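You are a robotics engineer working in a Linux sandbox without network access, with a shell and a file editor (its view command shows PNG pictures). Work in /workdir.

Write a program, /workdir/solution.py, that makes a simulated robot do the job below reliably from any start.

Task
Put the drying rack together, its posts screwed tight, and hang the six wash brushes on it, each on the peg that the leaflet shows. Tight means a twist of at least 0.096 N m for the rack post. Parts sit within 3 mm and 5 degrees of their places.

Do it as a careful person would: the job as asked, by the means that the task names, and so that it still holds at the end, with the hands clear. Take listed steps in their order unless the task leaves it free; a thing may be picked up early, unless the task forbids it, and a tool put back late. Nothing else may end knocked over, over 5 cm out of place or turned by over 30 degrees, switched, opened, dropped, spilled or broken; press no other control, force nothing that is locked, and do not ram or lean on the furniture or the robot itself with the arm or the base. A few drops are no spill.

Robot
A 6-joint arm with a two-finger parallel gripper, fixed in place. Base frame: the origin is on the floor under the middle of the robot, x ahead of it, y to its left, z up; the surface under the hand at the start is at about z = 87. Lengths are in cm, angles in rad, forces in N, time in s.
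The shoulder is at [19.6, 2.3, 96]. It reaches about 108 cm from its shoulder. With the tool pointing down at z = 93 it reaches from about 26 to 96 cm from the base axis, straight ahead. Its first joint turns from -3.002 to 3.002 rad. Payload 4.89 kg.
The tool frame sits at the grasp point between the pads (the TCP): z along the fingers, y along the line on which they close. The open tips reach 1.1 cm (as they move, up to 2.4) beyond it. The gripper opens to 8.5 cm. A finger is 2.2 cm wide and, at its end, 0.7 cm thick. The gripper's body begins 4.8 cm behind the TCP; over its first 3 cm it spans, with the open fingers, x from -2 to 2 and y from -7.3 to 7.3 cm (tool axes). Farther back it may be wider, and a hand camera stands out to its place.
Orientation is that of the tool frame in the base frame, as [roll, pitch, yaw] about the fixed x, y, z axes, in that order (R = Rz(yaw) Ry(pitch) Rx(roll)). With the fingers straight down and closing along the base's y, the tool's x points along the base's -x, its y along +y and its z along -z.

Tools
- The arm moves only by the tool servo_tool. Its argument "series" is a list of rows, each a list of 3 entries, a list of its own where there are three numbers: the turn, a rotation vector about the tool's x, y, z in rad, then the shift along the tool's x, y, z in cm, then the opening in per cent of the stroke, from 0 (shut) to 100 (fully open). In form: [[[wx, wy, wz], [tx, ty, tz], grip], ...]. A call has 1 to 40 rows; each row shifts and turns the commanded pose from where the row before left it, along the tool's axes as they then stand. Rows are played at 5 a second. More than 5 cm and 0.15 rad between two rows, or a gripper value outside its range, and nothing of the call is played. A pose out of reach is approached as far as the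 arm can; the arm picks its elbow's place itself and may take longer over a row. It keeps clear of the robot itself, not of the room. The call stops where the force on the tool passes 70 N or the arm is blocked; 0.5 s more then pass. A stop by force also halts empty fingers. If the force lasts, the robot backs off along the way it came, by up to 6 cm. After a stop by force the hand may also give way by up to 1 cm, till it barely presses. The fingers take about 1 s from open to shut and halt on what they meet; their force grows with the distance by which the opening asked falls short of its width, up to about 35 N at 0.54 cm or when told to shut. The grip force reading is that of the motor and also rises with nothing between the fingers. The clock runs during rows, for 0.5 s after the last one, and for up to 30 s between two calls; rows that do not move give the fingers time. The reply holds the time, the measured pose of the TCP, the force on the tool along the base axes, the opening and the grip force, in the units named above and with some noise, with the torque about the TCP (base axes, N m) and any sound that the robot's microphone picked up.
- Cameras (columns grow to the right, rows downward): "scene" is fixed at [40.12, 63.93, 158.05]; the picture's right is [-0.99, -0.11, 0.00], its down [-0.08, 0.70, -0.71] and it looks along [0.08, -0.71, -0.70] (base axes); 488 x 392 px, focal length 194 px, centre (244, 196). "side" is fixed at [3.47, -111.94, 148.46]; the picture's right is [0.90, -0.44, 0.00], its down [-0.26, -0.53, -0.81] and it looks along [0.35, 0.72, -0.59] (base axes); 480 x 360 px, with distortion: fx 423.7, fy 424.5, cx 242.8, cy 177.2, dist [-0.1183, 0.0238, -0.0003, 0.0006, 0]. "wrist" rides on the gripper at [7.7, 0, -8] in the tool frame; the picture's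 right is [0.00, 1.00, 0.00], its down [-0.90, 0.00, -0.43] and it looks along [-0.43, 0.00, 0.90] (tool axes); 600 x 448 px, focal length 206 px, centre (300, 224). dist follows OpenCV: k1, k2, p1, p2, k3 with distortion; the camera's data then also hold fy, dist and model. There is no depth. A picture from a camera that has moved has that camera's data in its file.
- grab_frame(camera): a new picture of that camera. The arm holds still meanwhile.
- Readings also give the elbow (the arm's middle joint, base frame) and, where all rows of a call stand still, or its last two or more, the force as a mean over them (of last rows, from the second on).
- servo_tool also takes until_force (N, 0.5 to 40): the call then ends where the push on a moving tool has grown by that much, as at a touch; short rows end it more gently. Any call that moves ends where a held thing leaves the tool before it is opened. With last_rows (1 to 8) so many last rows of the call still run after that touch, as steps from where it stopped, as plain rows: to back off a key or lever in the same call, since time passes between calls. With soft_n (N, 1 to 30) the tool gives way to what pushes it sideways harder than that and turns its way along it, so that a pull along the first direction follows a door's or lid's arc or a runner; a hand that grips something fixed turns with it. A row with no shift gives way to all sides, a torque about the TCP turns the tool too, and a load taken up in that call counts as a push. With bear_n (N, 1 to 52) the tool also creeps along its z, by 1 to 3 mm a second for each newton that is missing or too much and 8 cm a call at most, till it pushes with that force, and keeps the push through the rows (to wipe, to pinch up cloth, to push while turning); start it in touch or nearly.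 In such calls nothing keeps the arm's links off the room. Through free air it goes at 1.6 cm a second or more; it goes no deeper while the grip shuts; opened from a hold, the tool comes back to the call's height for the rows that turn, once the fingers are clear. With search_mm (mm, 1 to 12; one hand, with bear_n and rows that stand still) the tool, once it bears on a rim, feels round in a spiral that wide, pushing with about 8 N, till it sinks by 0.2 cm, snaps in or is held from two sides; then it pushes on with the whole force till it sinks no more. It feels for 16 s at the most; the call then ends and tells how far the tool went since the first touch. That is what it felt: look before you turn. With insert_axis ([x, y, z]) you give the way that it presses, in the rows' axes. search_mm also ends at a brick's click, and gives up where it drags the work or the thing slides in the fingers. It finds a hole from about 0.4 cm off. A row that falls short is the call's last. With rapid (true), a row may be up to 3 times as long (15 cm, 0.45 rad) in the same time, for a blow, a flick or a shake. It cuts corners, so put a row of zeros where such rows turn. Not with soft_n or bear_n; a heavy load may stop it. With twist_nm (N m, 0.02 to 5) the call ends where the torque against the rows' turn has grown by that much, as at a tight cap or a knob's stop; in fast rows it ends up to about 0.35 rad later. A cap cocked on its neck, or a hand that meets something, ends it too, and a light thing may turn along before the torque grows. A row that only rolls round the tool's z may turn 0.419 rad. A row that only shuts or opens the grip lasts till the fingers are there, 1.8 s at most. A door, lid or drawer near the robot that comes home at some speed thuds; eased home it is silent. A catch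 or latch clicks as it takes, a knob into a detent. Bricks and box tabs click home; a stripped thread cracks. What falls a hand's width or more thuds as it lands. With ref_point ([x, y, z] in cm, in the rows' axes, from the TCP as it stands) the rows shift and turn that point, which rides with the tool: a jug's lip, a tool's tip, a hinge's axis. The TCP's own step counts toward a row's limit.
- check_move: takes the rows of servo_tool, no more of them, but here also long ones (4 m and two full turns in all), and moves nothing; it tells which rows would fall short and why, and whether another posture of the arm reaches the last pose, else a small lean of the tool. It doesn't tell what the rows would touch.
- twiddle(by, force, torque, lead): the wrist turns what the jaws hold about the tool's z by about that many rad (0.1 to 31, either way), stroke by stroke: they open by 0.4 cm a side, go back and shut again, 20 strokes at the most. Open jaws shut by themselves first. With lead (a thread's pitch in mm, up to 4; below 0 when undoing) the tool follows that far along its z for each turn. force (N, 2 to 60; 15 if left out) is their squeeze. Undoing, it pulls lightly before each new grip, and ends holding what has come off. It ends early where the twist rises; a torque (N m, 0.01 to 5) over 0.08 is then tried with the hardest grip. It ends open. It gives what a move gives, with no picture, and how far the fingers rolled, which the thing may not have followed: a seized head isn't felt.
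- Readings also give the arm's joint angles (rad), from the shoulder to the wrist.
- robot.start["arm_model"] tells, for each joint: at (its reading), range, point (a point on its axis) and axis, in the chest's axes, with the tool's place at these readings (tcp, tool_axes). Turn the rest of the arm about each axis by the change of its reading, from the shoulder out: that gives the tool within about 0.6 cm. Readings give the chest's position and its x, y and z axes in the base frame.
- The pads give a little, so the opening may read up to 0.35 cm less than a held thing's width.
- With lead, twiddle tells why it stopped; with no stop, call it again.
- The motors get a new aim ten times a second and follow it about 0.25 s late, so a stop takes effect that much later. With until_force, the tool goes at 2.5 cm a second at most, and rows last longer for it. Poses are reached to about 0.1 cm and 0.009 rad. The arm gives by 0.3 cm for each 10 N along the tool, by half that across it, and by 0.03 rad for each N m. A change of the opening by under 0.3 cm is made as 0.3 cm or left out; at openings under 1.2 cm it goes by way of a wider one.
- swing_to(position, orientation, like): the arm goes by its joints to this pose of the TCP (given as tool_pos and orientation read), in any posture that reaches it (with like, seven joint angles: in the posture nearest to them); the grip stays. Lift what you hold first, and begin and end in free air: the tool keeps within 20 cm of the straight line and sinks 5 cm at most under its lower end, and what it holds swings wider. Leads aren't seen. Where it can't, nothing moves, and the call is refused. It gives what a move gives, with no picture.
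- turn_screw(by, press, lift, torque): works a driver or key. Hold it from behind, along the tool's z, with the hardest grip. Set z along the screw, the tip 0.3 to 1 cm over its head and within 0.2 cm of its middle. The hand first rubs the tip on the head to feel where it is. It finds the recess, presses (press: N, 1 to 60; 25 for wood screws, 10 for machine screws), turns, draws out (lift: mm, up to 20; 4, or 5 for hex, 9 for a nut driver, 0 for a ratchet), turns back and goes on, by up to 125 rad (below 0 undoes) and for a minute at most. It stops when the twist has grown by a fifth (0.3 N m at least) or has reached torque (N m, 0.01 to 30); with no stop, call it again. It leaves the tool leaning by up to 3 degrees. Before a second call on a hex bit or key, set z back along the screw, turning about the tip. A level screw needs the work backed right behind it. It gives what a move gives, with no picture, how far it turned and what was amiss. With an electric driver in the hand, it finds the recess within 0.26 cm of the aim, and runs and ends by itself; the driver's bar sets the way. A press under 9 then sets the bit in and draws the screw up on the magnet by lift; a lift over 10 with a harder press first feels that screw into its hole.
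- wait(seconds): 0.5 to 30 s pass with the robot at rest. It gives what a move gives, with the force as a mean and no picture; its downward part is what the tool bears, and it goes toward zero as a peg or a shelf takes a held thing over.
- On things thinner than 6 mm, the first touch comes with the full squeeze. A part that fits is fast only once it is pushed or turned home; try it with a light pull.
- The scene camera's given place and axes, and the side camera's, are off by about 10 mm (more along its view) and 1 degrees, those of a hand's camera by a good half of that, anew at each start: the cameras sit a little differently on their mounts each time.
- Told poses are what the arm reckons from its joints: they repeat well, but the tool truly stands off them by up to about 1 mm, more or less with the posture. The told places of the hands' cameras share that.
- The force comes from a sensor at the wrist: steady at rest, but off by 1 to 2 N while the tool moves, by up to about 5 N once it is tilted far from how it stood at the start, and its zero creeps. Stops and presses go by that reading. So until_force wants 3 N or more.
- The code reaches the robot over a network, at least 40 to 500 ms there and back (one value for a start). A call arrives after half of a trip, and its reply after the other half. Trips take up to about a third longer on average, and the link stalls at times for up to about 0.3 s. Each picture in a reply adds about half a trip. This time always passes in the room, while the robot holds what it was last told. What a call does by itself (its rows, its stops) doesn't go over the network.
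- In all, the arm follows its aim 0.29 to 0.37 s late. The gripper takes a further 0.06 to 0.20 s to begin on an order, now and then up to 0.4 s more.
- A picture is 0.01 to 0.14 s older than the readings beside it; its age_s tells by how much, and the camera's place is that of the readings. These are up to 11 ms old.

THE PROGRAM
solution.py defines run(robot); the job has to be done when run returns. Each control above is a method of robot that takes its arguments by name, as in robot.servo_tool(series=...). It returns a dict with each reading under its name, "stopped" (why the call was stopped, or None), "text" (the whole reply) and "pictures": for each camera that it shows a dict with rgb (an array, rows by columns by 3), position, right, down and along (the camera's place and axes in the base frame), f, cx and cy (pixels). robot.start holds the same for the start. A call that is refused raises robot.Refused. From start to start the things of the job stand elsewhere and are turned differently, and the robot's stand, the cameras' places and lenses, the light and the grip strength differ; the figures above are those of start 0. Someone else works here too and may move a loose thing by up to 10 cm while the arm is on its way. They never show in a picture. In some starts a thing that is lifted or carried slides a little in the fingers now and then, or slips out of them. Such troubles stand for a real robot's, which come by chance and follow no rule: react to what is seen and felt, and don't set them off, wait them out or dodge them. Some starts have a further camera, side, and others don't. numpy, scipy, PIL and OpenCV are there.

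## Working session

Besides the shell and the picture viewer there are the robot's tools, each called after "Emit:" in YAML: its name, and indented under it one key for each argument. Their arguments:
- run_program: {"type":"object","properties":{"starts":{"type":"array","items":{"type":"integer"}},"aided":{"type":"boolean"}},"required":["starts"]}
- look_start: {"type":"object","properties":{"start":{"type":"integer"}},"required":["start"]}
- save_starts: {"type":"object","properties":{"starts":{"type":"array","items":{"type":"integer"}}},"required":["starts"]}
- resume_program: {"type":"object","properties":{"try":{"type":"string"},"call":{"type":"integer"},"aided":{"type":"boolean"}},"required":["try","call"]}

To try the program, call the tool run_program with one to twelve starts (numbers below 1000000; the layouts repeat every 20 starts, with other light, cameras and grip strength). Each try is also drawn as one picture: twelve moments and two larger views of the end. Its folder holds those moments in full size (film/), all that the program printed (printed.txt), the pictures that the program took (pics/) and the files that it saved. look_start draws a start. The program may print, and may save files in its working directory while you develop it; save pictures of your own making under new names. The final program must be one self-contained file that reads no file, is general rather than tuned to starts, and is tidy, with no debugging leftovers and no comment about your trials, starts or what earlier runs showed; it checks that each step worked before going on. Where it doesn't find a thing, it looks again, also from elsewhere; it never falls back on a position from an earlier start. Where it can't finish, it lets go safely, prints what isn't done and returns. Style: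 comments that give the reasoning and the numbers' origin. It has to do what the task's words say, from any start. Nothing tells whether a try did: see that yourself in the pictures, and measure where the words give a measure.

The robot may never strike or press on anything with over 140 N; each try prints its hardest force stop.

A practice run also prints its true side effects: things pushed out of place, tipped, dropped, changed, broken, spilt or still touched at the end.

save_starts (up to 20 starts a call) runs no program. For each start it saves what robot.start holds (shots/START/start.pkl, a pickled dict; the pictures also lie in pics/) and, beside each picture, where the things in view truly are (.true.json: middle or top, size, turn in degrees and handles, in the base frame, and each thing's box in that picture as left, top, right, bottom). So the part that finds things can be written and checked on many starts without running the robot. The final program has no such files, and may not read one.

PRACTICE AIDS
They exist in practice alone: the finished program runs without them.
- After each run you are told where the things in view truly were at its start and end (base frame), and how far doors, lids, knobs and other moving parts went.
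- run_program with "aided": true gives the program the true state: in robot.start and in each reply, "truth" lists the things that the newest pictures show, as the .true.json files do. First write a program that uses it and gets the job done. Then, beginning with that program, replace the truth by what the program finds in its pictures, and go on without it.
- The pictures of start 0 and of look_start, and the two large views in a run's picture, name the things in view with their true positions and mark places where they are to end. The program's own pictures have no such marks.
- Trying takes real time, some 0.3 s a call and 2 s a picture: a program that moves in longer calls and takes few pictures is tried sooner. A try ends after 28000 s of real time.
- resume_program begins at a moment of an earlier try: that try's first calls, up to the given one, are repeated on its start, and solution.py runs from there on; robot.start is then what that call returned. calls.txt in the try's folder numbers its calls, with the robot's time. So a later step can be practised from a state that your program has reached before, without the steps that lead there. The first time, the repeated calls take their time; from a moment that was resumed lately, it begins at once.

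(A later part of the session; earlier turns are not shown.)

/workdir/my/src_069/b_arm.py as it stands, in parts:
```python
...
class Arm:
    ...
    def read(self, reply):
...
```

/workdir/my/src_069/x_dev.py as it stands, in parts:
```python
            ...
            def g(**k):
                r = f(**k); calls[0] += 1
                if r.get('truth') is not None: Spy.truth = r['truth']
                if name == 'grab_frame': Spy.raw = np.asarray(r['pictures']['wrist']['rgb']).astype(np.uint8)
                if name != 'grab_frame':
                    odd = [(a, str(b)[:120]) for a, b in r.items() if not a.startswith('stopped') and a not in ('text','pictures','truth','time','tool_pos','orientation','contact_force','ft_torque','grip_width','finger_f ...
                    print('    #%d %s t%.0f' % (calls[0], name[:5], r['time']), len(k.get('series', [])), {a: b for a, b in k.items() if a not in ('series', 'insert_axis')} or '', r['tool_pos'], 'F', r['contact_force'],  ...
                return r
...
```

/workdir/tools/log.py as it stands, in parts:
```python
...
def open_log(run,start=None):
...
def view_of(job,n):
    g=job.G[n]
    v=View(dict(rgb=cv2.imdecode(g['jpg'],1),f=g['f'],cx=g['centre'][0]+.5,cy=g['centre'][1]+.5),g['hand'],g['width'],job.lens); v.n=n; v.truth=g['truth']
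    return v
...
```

Emit:
run_program:
  starts: [440,441,444,448,449,450,452,453]

```text
start 440: the program ran to its end; ended at 566 s after 168 calls; force stops 0; side effects: none; picture: runs/070_start440/film.png
truly, at the start (base frame, cm): drying rack base middle [46.4, -61.9, 88.6], turned -89.0 degrees; drip dish middle [36.7, -56.6, 87.8], turned -89.0 degrees; drip dish middle [36.4, -69.5, 87.8], turned -88.0 degrees; peg rail middle [27.7, -60.9, 87.8], turned -86.0 degrees; red wash brush middle [30.3, -35.8, 88.5], turned -87.0 degrees; yellow wash brush middle [29.9, -23.5, 88.5], turned -87.0 degrees; green wash brush middle [31.0, -44.0, 88.5], turned -87.0 degrees; blue wash brush middle [30.5, -27.6, 88.5], turned -87.0 degrees; white wash brush middle [31.3, -39.9, 88.5], turned -87.0 degrees; black wash brush middle [31.1, -31.7, 88.5], turned -87.0 degrees; rack post middle [47.8, -29.8, 97.6], turned -86.0 degrees; rack post middle [48.2, -36.2, 97.6], turned -86.0 degrees
truly, at the end (base frame, cm): drying rack base middle [46.4, -61.9, 88.6], turned -89.0 degrees; drip dish middle [44.6, -56.1, 89.1], turned -89.0 degrees; drip dish middle [44.8, -67.7, 89.1], turned -89.0 degrees; peg rail middle [27.7, -60.9, 87.8], turned -86.0 degrees; red wash brush middle [30.3, -35.8, 88.5], turned -87.0 degrees; yellow wash brush middle [29.9, -23.5, 88.5], turned -87.0 degrees; green wash brush middle [31.0, -44.0, 88.5], turned -87.0 degrees; blue wash brush middle [30.5, -27.6, 88.5], turned -87.0 degrees; white wash brush middle [31.3, -39.9, 88.5], turned -87.0 degrees; black wash brush middle [31.1, -31.7, 88.5], turned -87.0 degrees; rack post middle [54.8, -35.6, 94.9], turned -45.0 degrees; rack post middle [49.0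, -69.5, 98.4], turned 128.0 degrees; dropper middle [40.0, -83.0, 87.7], turned -160.0 degrees; brush rest middle [31.4, -33.7, 87.6], turned -87.0 degrees; art cupboard drawer middle [42.6, -55.0, 73.9], slid to 0.0 (shut 0.0, open 44.5); drying rack leaflet middle [64.1, -57.6, 100.3], turned -90.0 degrees
truly, parts that move: art cupboard drawer slides from 0 (shut) to 445 (open) mm: 0 at the start, 0 to 0 on the way, 0 at the end
1] mid [ 29.746 -65.358  88.559]
      fit post v[58, 59, 60, 61, 62] s0.19 l0.65 n485 step [ 0.166 -0.503 -0.04  -0.033  0.014  0.011] mid [ 29.753 -65.535  88.56 ]
      fit post v[61, 62] s0.33 l0.00 n175 step [ 0.014 -0.015  0.002 -0.003 -0.001  0.002] mid [ 29.473 -60.193  88.293]
left post: the post is nowhere to be seen
== let go #168 cpu 174
                                                                                                                                                                                                                                                                                                                                                                                                                                                                                                                                                                                                                                                                                                                                                                                                                                                                                                                                                                                                                                                                                                                                                                                                                                                                                                                                                                                                                                                                                                                                                                                                                                                                      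                                                                                                                                                                                                                                                                                                      
#73 right post: TEST DROP row 5 at [-15.8   1.7  15.1]
  found post [-18.9   2.8   9.4] z[0. 0. 1.]
#126 left post: TEST DROP row 5 at [-24.9   1.6  15.1]
#168 left post: the post is nowhere to be seen
posts [(False, False), (True, True)]
cpu 174

start 441: the program ran to its end; ended at 394 s after 144 calls; force stops 0; side effects: none; picture: runs/070_start441/film.png
truly, at the start (base frame, cm): drying rack base middle [43.5, -54.7, 88.6], turned -89.0 degrees; drip dish middle [32.7, -51.1, 87.8], turned -77.0 degrees; drip dish middle [30.1, -66.1, 87.8], turned -98.0 degrees; peg rail middle [20.7, -55.8, 87.8], turned -94.0 degrees; red wash brush middle [26.5, -31.8, 88.5], turned -94.0 degrees; yellow wash brush middle [27.6, -19.6, 88.5], turned -94.0 degrees; green wash brush middle [26.3, -40.0, 88.5], turned -94.0 degrees; blue wash brush middle [27.7, -23.7, 88.5], turned -94.0 degrees; white wash brush middle [27.0, -36.0, 88.5], turned -94.0 degrees; black wash brush middle [27.8, -27.8, 88.5], turned -94.0 degrees; rack post middle [40.7, -25.4, 97.6], turned -73.0 degrees; rack post middle [42.6, -31.5, 97.6], turned -73.0 degrees; lid middle [57.0, -24.0, 103.7], turned 180.0 degrees; glass storage jar middle [57.0, -24.0, 95.2], turned 180.0 degrees; post holder middle [41.7, -28.5, 88.1], turned -73.0 degrees
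truly, at the end (base frame, cm): drying rack base middle [43.5, -54.9, 88.6], turned -89.0 degrees; drip dish middle [41.6, -49.1, 89.1], turned -88.0 degrees; drip dish middle [41.9, -60.8, 89.1], turned -89.0 degrees; peg rail middle [20.7, -55.8, 87.8], turned -94.0 degrees; red wash brush middle [26.5, -31.8, 88.5], turned -94.0 degrees; yellow wash brush middle [27.6, -19.6, 88.5], turned -94.0 degrees; green wash brush middle [26.3, -40.0, 88.5], turned -94.0 degrees; blue wash brush middle [27.7, -23.7, 88.5], turned -94.0 degrees; white wash brush middle [27.0, -36.0, 88.5], turned -94.0 degrees; black wash brush middle [27.8, -27.8, 88.5], turned -94.0 degrees; rack post middle [40.7, -25.4, 97.6], turned -73.0 degrees; rack post middle [51.1, -43.1, 95.6], turned 47.0 degrees; brush rest middle [27.8, -29.9, 87.6], turned -94.0 degrees; dropper middle [35.0, -78.0, 87.7], turned -160.0 degrees; art cupboard drawer middle [37.6, -50.0, 73.9], slid to 0.0 (shut 0.0, open 44.5); post holder middle [41.7, -28.5, 88.1], turned -73.0 degrees
truly, parts that move: art cupboard drawer slides from 0 (shut) to 445 (open) mm: 0 at the start, 0 to 0 on the way, 0 at the end
id [ 22.805 -53.824  88.406]
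      fit post v[49, 50, 51, 49, 50, 51] s0.35 l0.86 n1068 step [ 0.194  0.057 -0.263  0.007 -0.024 -0.001] mid [ 56.216 -30.271  96.561]
      fit post v[49, 50, 51] s0.35 l0.85 n533 step [-0.036  0.009  0.013  0.001  0.007 -0.   ] mid [ 56.245 -30.267  96.574]
right post: the post is nowhere to be seen
== let go #144 cpu 137
                                                                                                                                                                                                                                                                                                                                                                                                                                                                                                                                                                                                                                                                                                                                                                                                                                                                                                                                                                                                                                                                                                                                                                                                                                                                                                                                                                                                                                                                                                                                                                                                                                                                                                                                                                                                                                                                                                                                                                            
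#37 left dish: it slipped out of the fingers
  found dish [ -3.8 -10.7   0.9] z[ 0. -0.  1.]
#94 right post: TEST DROP row 11 at [-7.2  0.1 15.1]
#144 right post: the post is nowhere to be seen
posts [(False, False), (False, False)]
cpu 137

start 444: the program ran to its end; ended at 593 s after 194 calls; force stops 0; side effects: none; picture: runs/070_start444/film.png
truly, at the start (base frame, cm): drying rack base middle [47.4, -58.2, 88.6], turned -85.0 degrees; drip dish middle [37.1, -51.6, 87.8], turned -91.0 degrees; drip dish middle [36.5, -64.7, 87.8], turned -98.0 degrees; peg rail middle [26.8, -62.0, 87.8], turned -97.0 degrees; red wash brush middle [33.2, -29.7, 88.5], turned -80.0 degrees; yellow wash brush middle [31.3, -17.6, 88.5], turned -80.0 degrees; green wash brush middle [34.9, -37.7, 88.5], turned -80.0 degrees; blue wash brush middle [32.4, -21.5, 88.5], turned -80.0 degrees; white wash brush middle [34.6, -33.6, 88.5], turned -80.0 degrees; black wash brush middle [33.5, -25.5, 88.5], turned -80.0 degrees; rack post middle [50.1, -23.7, 97.6], turned -106.0 degrees; rack post middle [48.4, -29.9, 97.6], turned -106.0 degrees; brush rest middle [34.0, -27.5, 87.6], turned -80.0 degrees; post holder middle [49.3, -26.8, 88.1], turned -106.0 degrees; lid middle [62.0, -24.0, 103.7], turned -180.0 degrees; glass storage jar middle [62.0, -24.0, 95.2], turned -180.0 degrees
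truly, at the end (base frame, cm): drying rack base middle [47.4, -58.2, 88.6], turned -85.0 degrees; drip dish middle [45.2, -52.6, 89.2], turned -85.0 degrees; drip dish middle [46.2, -64.2, 89.1], turned -85.0 degrees; peg rail middle [26.8, -62.0, 87.8], turned -97.0 degrees; red wash brush middle [33.2, -29.7, 88.5], turned -80.0 degrees; yellow wash brush middle [31.3, -17.6, 88.5], turned -80.0 degrees; green wash brush middle [34.9, -37.7, 88.5], turned -80.0 degrees; blue wash brush middle [32.4, -21.5, 88.5], turned -80.0 degrees; white wash brush middle [34.6, -33.6, 88.5], turned -80.0 degrees; black wash brush middle [33.5, -25.5, 88.5], turned -80.0 degrees; rack post middle [50.1, -23.7, 97.6], turned -106.0 degrees; rack post middle [48.6, -56.8, 90.0], turned -174.0 degrees; drying rack leaflet middle [66.4, -57.1, 100.3], turned -92.0 degrees; dropper middle [40.0, -78.0, 87.7], turned -160.0 degrees; art cupboard drawer middle [42.7, -50.0, 73.9], slid to 0.0 (shut 0.0, open 44.5); post holder middle [49.3, -26.8, 88.1], turned -106.0 degrees
truly, parts that move: art cupboard drawer slides from 0 (shut) to 445 (open) mm: 0 at the start, 0 to 0 on the way, 0 at the end
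                                                                                                                                                                                                                                                                                                                                                                                                                                                                                                                                                                                                                                                                                                                                                                                                                                                                                                                                                                                                                                                                                                                                                                                                                                                                                                                                                                                                                                                                        
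#75 right post: TEST DROP row 12 at [-8.2  1.9 15. ]
  found post [-1.6  1.3  3.1] z[ 1.   -0.    0.01]
#90 right post: the fingers can't get at the post as it lay
  found post [-1.6  1.3  3.1] z[1.   0.02 0.  ]
#103 right post: the fingers can't get at the post as it lay
  found post [-1.6  1.4  3.1] z[1.   0.02 0.01]
#116 right post: the fingers can't get at the post as it lay
  found post [-1.5  1.4  3.1] z[1.   0.03 0.  ]
#129 right post: the fingers can't get at the post as it lay
  found post [-1.5  1.4  3.1] z[1.   0.03 0.  ]
#142 right post: the fingers can't get at the post as it lay
  found post [-1.5  1.4  3.1] z[1.   0.02 0.01]
#155 right post: the fingers can't get at the post as it lay
  found post [-1.5  1.4  3.1] z[1.   0.02 0.01]
#168 right post: the fingers can't get at the post as it lay
  found post [-1.4  1.4  3.1] z[1.   0.02 0.01]
#181 right post: the fingers can't get at the post as it lay
  found post [-1.4  1.4  3.1] z[1.   0.02 0.01]
#194 right post: the fingers can't get at the post as it lay
posts [(False, False), (False, False)]
cpu 143

start 448: the program ran to its end; ended at 526 s after 148 calls; force stops 0; side effects: none; picture: runs/070_start448/film.png
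truly, at the start (base frame, cm): drying rack base middle [49.8, -53.7, 88.6], turned -91.0 degrees; drip dish middle [38.0, -46.0, 87.8], turned -81.0 degrees; drip dish middle [37.2, -60.0, 87.8], turned -60.0 degrees; peg rail middle [26.8, -54.3, 87.8], turned -85.0 degrees; red wash brush middle [33.6, -28.1, 88.5], turned -87.0 degrees; yellow wash brush middle [33.1, -15.8, 88.5], turned -87.0 degrees; green wash brush middle [34.5, -36.2, 88.5], turned -87.0 degrees; blue wash brush middle [33.7, -19.8, 88.5], turned -87.0 degrees; white wash brush middle [34.6, -32.1, 88.5], turned -87.0 degrees; black wash brush middle [34.3, -23.9, 88.5], turned -87.0 degrees; rack post middle [46.8, -26.0, 97.6], turned -79.0 degrees; rack post middle [48.0, -32.2, 97.6], turned -79.0 degrees
truly, at the end (base frame, cm): drying rack base middle [49.8, -53.8, 88.6], turned -91.0 degrees; drip dish middle [48.3, -47.9, 89.1], turned -91.0 degrees; drip dish middle [48.0, -59.5, 89.1], turned -91.0 degrees; peg rail middle [26.8, -54.3, 87.8], turned -85.0 degrees; red wash brush middle [33.6, -28.1, 88.5], turned -87.0 degrees; yellow wash brush middle [33.1, -15.8, 88.5], turned -87.0 degrees; green wash brush middle [34.5, -36.2, 88.5], turned -87.0 degrees; blue wash brush middle [33.7, -19.8, 88.5], turned -87.0 degrees; white wash brush middle [34.6, -32.1, 88.5], turned -87.0 degrees; black wash brush middle [34.3, -23.9, 88.5], turned -87.0 degrees; rack post middle [52.5, -46.2, 98.4], turned -179.0 degrees; rack post middle [52.2, -61.4, 98.4], turned 156.0 degrees; lid middle [62.0, -24.0, 103.7], turned -180.0 degrees; drying rack leaflet middle [66.5, -56.5, 100.3], turned -91.0 degrees; post holder middle [47.4, -29.1, 88.1], turned -79.0 degrees; glass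 storage jar middle [62.0, -24.0, 95.2], turned -180.0 degrees
truly, parts that move: art cupboard drawer slides from 0 (shut) to 445 (open) mm: 0 at the start, 0 to 0 on the way, 0 at the end
]
      fit base v[44] s0.69 l0.83 n543 step [ 0.004  0.013  0.    -0.    -0.    -0.006] mid [ 49.856 -53.728  88.6  ]
      fit base v[44] s0.68 l0.83 n544 step [ 0.001  0.012  0.    -0.    -0.    -0.006] mid [ 49.855 -53.725  88.6  ]
      fit post v[44] s0.71 l0.91 n275 step [ 0.04   0.108  0.    -0.    -0.     0.   ] mid [ 52.496 -46.216  98.4  ]
                                                                                                                                                                                                                                                                                                                                                                                                                                                                                                                                                                                                                                                                                                                                                                                                                                                                                                                                                                                                                                                                                                                                                                                                                                                                                                                                                                                                                                                                                                                                                                                                                                                                                                                                                                                                                                                                                                                             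                                               
#73 right post: TEST DROP row 6 at [-11.4  -1.2  15.1]
  found post [-14.7  -1.5   9.4] z[-0.  0.  1.]
#113 left post: TEST DROP row 10 at [-18.   -1.5  15.1]
  found post [-19.7  -1.8  10.6] z[0. 0. 1.]
posts [(True, True), (True, True)]
cpu 72

start 449: the program ran to its end; ended at 346 s after 120 calls; force stops 0; side effects: none; picture: runs/070_start449/film.png
truly, at the start (base frame, cm): drying rack base middle [35.3, -63.2, 88.6], turned -134.0 degrees; drip dish middle [34.9, -47.2, 87.8], turned -117.0 degrees; drip dish middle [24.7, -56.1, 87.8], turned -126.0 degrees; peg rail middle [21.4, -45.6, 87.8], turned -125.0 degrees; red wash brush middle [43.0, -30.0, 88.5], turned -134.0 degrees; yellow wash brush middle [51.6, -21.3, 88.5], turned -134.0 degrees; green wash brush middle [37.6, -36.2, 88.5], turned -134.0 degrees; blue wash brush middle [49.1, -24.5, 88.5], turned -134.0 degrees; white wash brush middle [40.7, -33.5, 88.5], turned -134.0 degrees; black wash brush middle [46.5, -27.7, 88.5], turned -134.0 degrees; rack post middle [51.1, -44.6, 97.6], turned -105.0 degrees; rack post middle [49.4, -50.8, 97.6], turned -105.0 degrees; lid middle [69.3, -46.7, 103.7], turned 135.0 degrees; brush rest middle [45.3, -29.4, 87.6], turned -134.0 degrees; post holder middle [50.3, -47.7, 88.1], turned -105.0 degrees; glass storage jar middle [69.3, -46.7, 95.2], turned 135.0 degrees
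truly, at the end (base frame, cm): drying rack base middle [35.3, -63.2, 88.6], turned -134.0 degrees; drip dish middle [38.2, -57.9, 89.1], turned -134.0 degrees; drip dish middle [30.1, -66.2, 89.1], turned -134.0 degrees; peg rail middle [21.4, -45.6, 87.8], turned -125.0 degrees; red wash brush middle [43.0, -30.0, 88.5], turned -134.0 degrees; yellow wash brush middle [51.6, -21.3, 88.5], turned -134.0 degrees; green wash brush middle [37.6, -36.2, 88.5], turned -134.0 degrees; blue wash brush middle [49.1, -24.5, 88.5], turned -134.0 degrees; white wash brush middle [40.7, -33.5, 88.5], turned -134.0 degrees; black wash brush middle [46.5, -27.7, 88.5], turned -134.0 degrees; rack post middle [51.1, -44.6, 97.6], turned -106.0 degrees; rack post middle [56.8, -50.6, 88.0], turned 133.0 degrees; post holder middle [50.3, -47.7, 88.1], turned -106.0 degrees; brush rest middle [45.3, -29.4, 87.6], turned -134.0 degrees; lid middle [69.3, -46.7, 103.7], turned 135.0 degrees; glass storage jar middle [69.3, -46.7, 95.2], turned 135.0 degrees
                                                                                                                                                                                                                                                                                                                                                                                                                                                                                                                                                                                                                                                                                                                                                                                                                                                                                                                                                                                                                                                                                                                                                                                                                                                                                                                                                                                            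                                   
#73 right post: TEST DROP row 4 at [-9.4  1.3 15.1]
  found post [-24.    6.5   1. ] z[-1.    0.05 -0.  ]
#80 right post: the fingers can't get at the post as it lay
  found post [-23.9   6.5   0.9] z[-1.    0.02 -0.  ]
#85 right post: the fingers can't get at the post as it lay
  found post [-23.9   6.6   1. ] z[-1.    0.05  0.  ]
#90 right post: the fingers can't get at the post as it lay
  found post [-21.9   6.5   1. ] z[ 1.   -0.05  0.  ]
#95 right post: the fingers can't get at the post as it lay
  found post [-23.9   6.5   1.1] z[-1.    0.05  0.  ]
#100 right post: the fingers can't get at the post as it lay
  found post [-23.9   6.4   1. ] z[-1. -0. -0.]
#105 right post: the fingers can't get at the post as it lay
  found post [-23.9   6.5   1. ] z[-1.    0.05  0.  ]
#110 right post: the fingers can't get at the post as it lay
  found post [-23.9   6.5   1.1] z[-1.    0.05  0.  ]
#115 right post: the fingers can't get at the post as it lay
  found post [-23.9   6.4   0.9] z[-1.   -0.01 -0.  ]
#120 right post: the fingers can't get at the post as it lay
posts [(False, False), (False, False)]
cpu 141

start 450: the program ran to its end; ended at 584 s after 185 calls; force stops 0; side effects: none; picture: runs/070_start450/film.png
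truly, at the start (base frame, cm): drying rack base middle [78.5, -29.7, 88.6], turned -92.0 degrees; drip dish middle [65.8, -17.3, 87.8], turned -89.0 degrees; drip dish middle [66.3, -36.5, 87.8], turned 86.0 degrees; peg rail middle [58.0, -29.9, 87.8], turned -85.0 degrees; red wash brush middle [63.0, 1.4, 88.5], turned -88.0 degrees; yellow wash brush middle [62.8, 13.7, 88.5], turned -88.0 degrees; green wash brush middle [63.7, -6.8, 88.5], turned -88.0 degrees; blue wash brush middle [63.4, 9.6, 88.5], turned -88.0 degrees; white wash brush middle [64.0, -2.7, 88.5], turned -88.0 degrees; black wash brush middle [63.9, 5.5, 88.5], turned -88.0 degrees; rack post middle [80.2, 5.5, 97.6], turned -122.0 degrees; rack post middle [76.9, 0.1, 97.6], turned -122.0 degrees; brush rest middle [64.2, 3.5, 87.6], turned -88.0 degrees; post holder middle [78.5, 2.8, 88.1], turned -122.0 degrees; lid middle [92.0, 6.0, 103.7], turned -180.0 degrees; glass storage jar middle [92.0, 6.0, 95.2], turned -180.0 degrees
truly, at the end (base frame, cm): drying rack base middle [78.4, -29.7, 88.6], turned -93.0 degrees; drip dish middle [77.0, -23.8, 89.1], turned -93.0 degrees; drip dish middle [76.5, -35.3, 89.1], turned 87.0 degrees; peg rail middle [58.0, -29.9, 87.8], turned -85.0 degrees; red wash brush middle [63.0, 1.4, 88.5], turned -88.0 degrees; yellow wash brush middle [62.8, 13.7, 88.5], turned -88.0 degrees; green wash brush middle [63.7, -6.8, 88.5], turned -88.0 degrees; blue wash brush middle [63.4, 9.6, 88.5], turned -88.0 degrees; white wash brush middle [64.0, -2.7, 88.5], turned -88.0 degrees; black wash brush middle [63.9, 5.5, 88.5], turned -88.0 degrees; rack post middle [80.5, 1.6, 97.6], turned -89.0 degrees; rack post middle [80.6, -37.4, 98.4], turned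 123.0 degrees; dropper middle [70.0, -48.0, 87.7], turned -160.0 degrees; art cupboard drawer middle [72.7, -20.0, 73.9], slid to 0.0 (shut 0.0, open 44.5); brush rest middle [64.2, 3.5, 87.6], turned -88.0 degrees; drying rack leaflet middle [96.0, -24.3, 100.3], turned -88.0 degrees
truly, parts that move: art cupboard drawer slides from 0 (shut) to 445 (open) mm: 0 at the start, 0 to 0 on the way, 0 at the end
0.13  -0.18   0.188  0.008  0.012  0.006] mid [ 59.459 -29.916  87.901]
      fit post v[66, 67] s0.31 l0.00 n242 step [ 0.056  0.156  0.058 -0.025 -0.044  0.008] mid [ 59.406 -27.588  88.517]
left post: the post is nowhere to be seen
== let go #185 cpu 132
                                                                                                                                                                                                                                                                                                                                                                                                                                                                                                                                                                                                                                                                                                                                                                                                                                                                                                                                                                                                                                                                                                                                                                                                                                                                                                                                                                                                                                                                                                                                                                                                                                                                                                                                                                                            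                                                                                                                                                                                
#39 left dish: it slipped out of the fingers
  found dish [-7.1 -7.2  0.8] z[-0. -0.  1.]
#92 right post: TEST DROP row 10 at [-11.   -1.   15.2]
  found post [-14.7  -1.4   9.4] z[ 0. -0.  1.]
#131 left post: TEST DROP row 3 at [-28.8   0.4  15.2]
#185 left post: the post is nowhere to be seen
posts [(False, False), (True, True)]
cpu 132

start 452: the program ran to its end; ended at 581 s after 167 calls; force stops 0; side effects: none; picture: runs/070_start452/film.png
truly, at the start (base frame, cm): drying rack base middle [38.0, -68.4, 88.6], turned -137.0 degrees; drip dish middle [36.2, -53.5, 87.8], turned 28.0 degrees; drip dish middle [24.1, -65.8, 87.8], turned -129.0 degrees; peg rail middle [24.3, -48.7, 87.8], turned 56.0 degrees; red wash brush middle [46.8, -35.9, 88.5], turned -127.0 degrees; yellow wash brush middle [54.4, -26.2, 88.5], turned -127.0 degrees; green wash brush middle [42.2, -42.7, 88.5], turned -127.0 degrees; blue wash brush middle [52.2, -29.7, 88.5], turned -127.0 degrees; white wash brush middle [45.0, -39.7, 88.5], turned -127.0 degrees; black wash brush middle [50.1, -33.3, 88.5], turned -127.0 degrees; rack post middle [56.7, -46.0, 97.6], turned -109.0 degrees; rack post middle [54.6, -52.0, 97.6], turned -109.0 degrees; brush rest middle [49.0, -35.0, 87.6], turned -127.0 degrees; post holder middle [55.6, -49.0, 88.1], turned -109.0 degrees; lid middle [69.3, -53.7, 103.7], turned 135.0 degrees; dropper middle [15.6, -76.4, 87.7], turned 155.0 degrees
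truly, at the end (base frame, cm): drying rack base middle [37.9, -68.4, 88.6], turned -138.0 degrees; drip dish middle [41.0, -63.2, 89.1], turned 42.0 degrees; drip dish middle [32.5, -71.1, 89.1], turned -138.0 degrees; peg rail middle [24.3, -48.7, 87.8], turned 56.0 degrees; red wash brush middle [46.8, -35.9, 88.5], turned -127.0 degrees; yellow wash brush middle [54.4, -26.2, 88.5], turned -127.0 degrees; green wash brush middle [42.2, -42.7, 88.5], turned -127.0 degrees; blue wash brush middle [52.2, -29.7, 88.5], turned -127.0 degrees; white wash brush middle [45.0, -39.7, 88.5], turned -127.0 degrees; black wash brush middle [50.1, -33.3, 88.5], turned -127.0 degrees; rack post middle [45.2, -65.1, 98.4], turned 120.0 degrees; rack post middle [34.0, -75.3, 98.4], turned -44.0 degrees; drying rack leaflet middle [50.0, -80.4, 100.3], turned -135.0 degrees; lid middle [69.3, -53.7, 103.7], turned 135.0 degrees; post holder middle [55.6, -49.0, 88.1], turned -109.0 degrees; dropper middle [15.6, -76.4, 87.7], turned 155.0 degrees
truly, parts that move: art cupboard drawer slides from 0 (shut) to 445 (open) mm: 0 at the start, 0 to 0 on the way, 0 at the end
      fit base v[49] s0.68 l0.91 n497 step [-0.019 -0.017 -0.    -0.    -0.     0.002] mid [ 37.862 -68.347  88.661]
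      fit post v[49] s0.71 l0.92 n274 step [ 0.025  0.082  0.    -0.    -0.     0.   ] mid [ 45.106 -65.02   98.461]
                                                                                                                                                                                                                                                                                                                                                                                                                                                                                                                                                                                                                                                                                                                                                                                                                                                                                                                                                                                                                                                                                                                                                                                                                                                                                                                                                                                                                                                                                                                                                                                                                                                                                                                                                                                                                                                                                                                                                                            
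#73 right post: TEST DROP row 7 at [-7.8  0.1 15.1]
  found post [-5.5 -3.3  4.1] z[0.98 0.18 0.  ]
#105 right post: the post stands on its stud, and has to be taken from above
  found post [ 7.7  2.3 11.8] z[0. 0. 1.]
#135 left post: TEST DROP row 13 at [-11.8  -0.1  15.1]
  found post [-14.8  -0.6   9.4] z[-0.  0.  1.]
posts [(True, True), (True, True)]
cpu 81

start 453: the program ran to its end; ended at 346 s after 121 calls; force stops 0; side effects: none; picture: runs/070_start453/film.png
truly, at the start (base frame, cm): drying rack base middle [47.8, -51.3, 88.6], turned -91.0 degrees; drip dish middle [37.1, -49.8, 87.8], turned -111.0 degrees; drip dish middle [37.9, -64.9, 87.8], turned -86.0 degrees; peg rail middle [26.9, -55.7, 87.8], turned 81.0 degrees; red wash brush middle [33.8, -27.1, 88.5], turned -91.0 degrees; yellow wash brush middle [34.3, -14.8, 88.5], turned -91.0 degrees; green wash brush middle [34.0, -35.3, 88.5], turned -91.0 degrees; blue wash brush middle [34.6, -19.0, 88.5], turned -91.0 degrees; white wash brush middle [34.5, -31.3, 88.5], turned -91.0 degrees; black wash brush middle [34.9, -23.1, 88.5], turned -91.0 degrees; rack post middle [48.8, -25.0, 97.6], turned -86.0 degrees; rack post middle [49.3, -31.4, 97.6], turned -86.0 degrees; brush rest middle [35.0, -25.1, 87.6], turned -91.0 degrees; dropper middle [40.0, -78.0, 87.7], turned -160.0 degrees; post holder middle [49.0, -28.2, 88.1], turned -86.0 degrees; art cupboard drawer middle [42.7, -50.0, 73.9], slid to 0.0 (shut 0.0, open 44.5)
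truly, at the end (base frame, cm): drying rack base middle [47.8, -51.3, 88.6], turned -91.0 degrees; drip dish middle [46.2, -45.5, 89.1], turned -92.0 degrees; drip dish middle [45.9, -57.1, 89.1], turned -91.0 degrees; peg rail middle [26.9, -55.7, 87.8], turned 81.0 degrees; red wash brush middle [33.8, -27.1, 88.5], turned -91.0 degrees; yellow wash brush middle [34.3, -14.8, 88.5], turned -91.0 degrees; green wash brush middle [34.0, -35.3, 88.5], turned -91.0 degrees; blue wash brush middle [34.6, -19.0, 88.5], turned -91.0 degrees; white wash brush middle [34.5, -31.3, 88.5], turned -91.0 degrees; black wash brush middle [34.9, -23.1, 88.5], turned -91.0 degrees; rack post middle [48.2, -23.7, 97.6], turned -86.0 degrees; rack post middle [55.7, -26.0, 88.0], turned 172.0 degrees; lid middle [62.0, -24.0, 103.7], turned 180.0 degrees; glass storage jar middle [62.0, -24.0, 95.2], turned 180.0 degrees; post holder middle [48.9, -28.0, 88.1], turned -87.0 degrees; brush rest middle [35.0, -25.1, 87.6], turned -91.0 degrees
truly, parts that move: art cupboard drawer slides from 0 (shut) to 445 (open) mm: 0 at the start, 0 to 0 on the way, 0 at the end
                                                                                                                                                                                                                                                                                                                                                                                                                                                                                                                                                                                                                                                                                                                                                                                                                                                                                                                                                                                                                                                                                                                                                                                                                                                                       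                                                                                                                                                  
#74 right post: TEST DROP row 8 at [-8.7  1.  15.1]
  found post [-25.5   7.    1.5] z[-1.    0.06  0.07]
#81 right post: the fingers can't get at the post as it lay
  found post [-25.4   7.5   1.1] z[-0.99  0.13  0.  ]
#86 right post: the fingers can't get at the post as it lay
  found post [-25.4   7.5   1.1] z[-0.99  0.13  0.  ]
#91 right post: the fingers can't get at the post as it lay
  found post [-25.4   7.5   1.1] z[-0.99  0.13  0.  ]
#96 right post: the fingers can't get at the post as it lay
  found post [-25.3   7.5   1.1] z[-0.99  0.13  0.  ]
#101 right post: the fingers can't get at the post as it lay
  found post [-25.4   7.5   1.1] z[-0.99  0.13  0.  ]
#106 right post: the fingers can't get at the post as it lay
  found post [-25.4   7.5   1. ] z[-0.99  0.13  0.  ]
#111 right post: the fingers can't get at the post as it lay
  found post [-25.4   7.5   1.1] z[-0.99  0.13 -0.  ]
#116 right post: the fingers can't get at the post as it lay
  found post [-25.4   7.5   1.1] z[-0.99  0.13 -0.  ]
#121 right post: the fingers can't get at the post as it lay
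posts [(False, False), (False, False)]
cpu 146
```

```bash
cd /workdir && for d in runs/0{4,5,6}[0-9]_start*; do [ -f $d/log.pkl ] || { echo "RUN"; grep -h "slipped" $d/printed.txt; }; done | sort | uniq -c; python - <<'EOF'
from PIL import Image
import glob
ims=[]
for s in (440,441,444,449,450,453):
    fs=sorted(glob.glob('/workdir/runs/070_start%d/film/*'%s)); print(s,[f.split('/')[-1] for f in fs][-4:])
EOF
```

```text
    108 RUN
      3 black brush: it slipped out of the fingers
      3 blue brush: it slipped out of the fingers
      4 green brush: it slipped out of the fingers
      2 left post: it slipped out of the fingers
      6 rail: it slipped out of the fingers
      1 red brush: it slipped out of the fingers
      4 right dish: it slipped out of the fingers
      3 turn the base: it slipped out of the fingers
      1 white brush: it slipped out of the fingers
      2 yellow brush: it slipped out of the fingers
440 ['08_261s.png', '09_395s.png', '10_500s.png', '11_566s.png']
441 ['08_228s.png', '09_283s.png', '10_335s.png', '11_394s.png']
444 ['08_311s.png', '09_401s.png', '10_474s.png', '11_593s.png']
449 ['08_208s.png', '09_258s.png', '10_299s.png', '11_346s.png']
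450 ['08_278s.png', '09_407s.png', '10_512s.png', '11_584s.png']
453 ['08_214s.png', '09_272s.png', '10_309s.png', '11_346s.png']
```

```bash
cd /workdir/tools && cat > t120.py <<'EOF'
from log import *
import re
ims=[]
for s in (440,441,444,449,450,453):
    job=open_log('070_start%d'%s)
    txt=open('/workdir/runs/070_start%d/printed.txt'%s).read()
    call=int(re.findall(r'#(\d+) \w+ post: TEST DROP',txt)[-1])
    ns=[n for n,g in enumerate(job.G) if g['call']>call][:4]
    print(s,ns)
    for n in ns:
        v=view_of(job,n); im=np.clip(v.rgb[:330,50:550,::-1],0,255).astype(np.uint8).copy(); cv2.putText(im,'%d v%d'%(s,n),(5,18),0,.55,(0,255,255),2); ims.append(im)
for k in (0,1):
    cv2.imwrite('/workdir/my/drops%d.png'%k,np.vstack([np.hstack(ims[i:i+4]) for i in range(12*k,12*k+12,4)]))
EOF
python t120.py
```

```text
440 [43, 44, 45, 46]
441 [30, 31, 32, 33]
444 [25, 26, 27, 28]
449 [25, 26, 27, 28]
450 [42, 43, 44, 45]
453 [25, 26, 27, 28]
```

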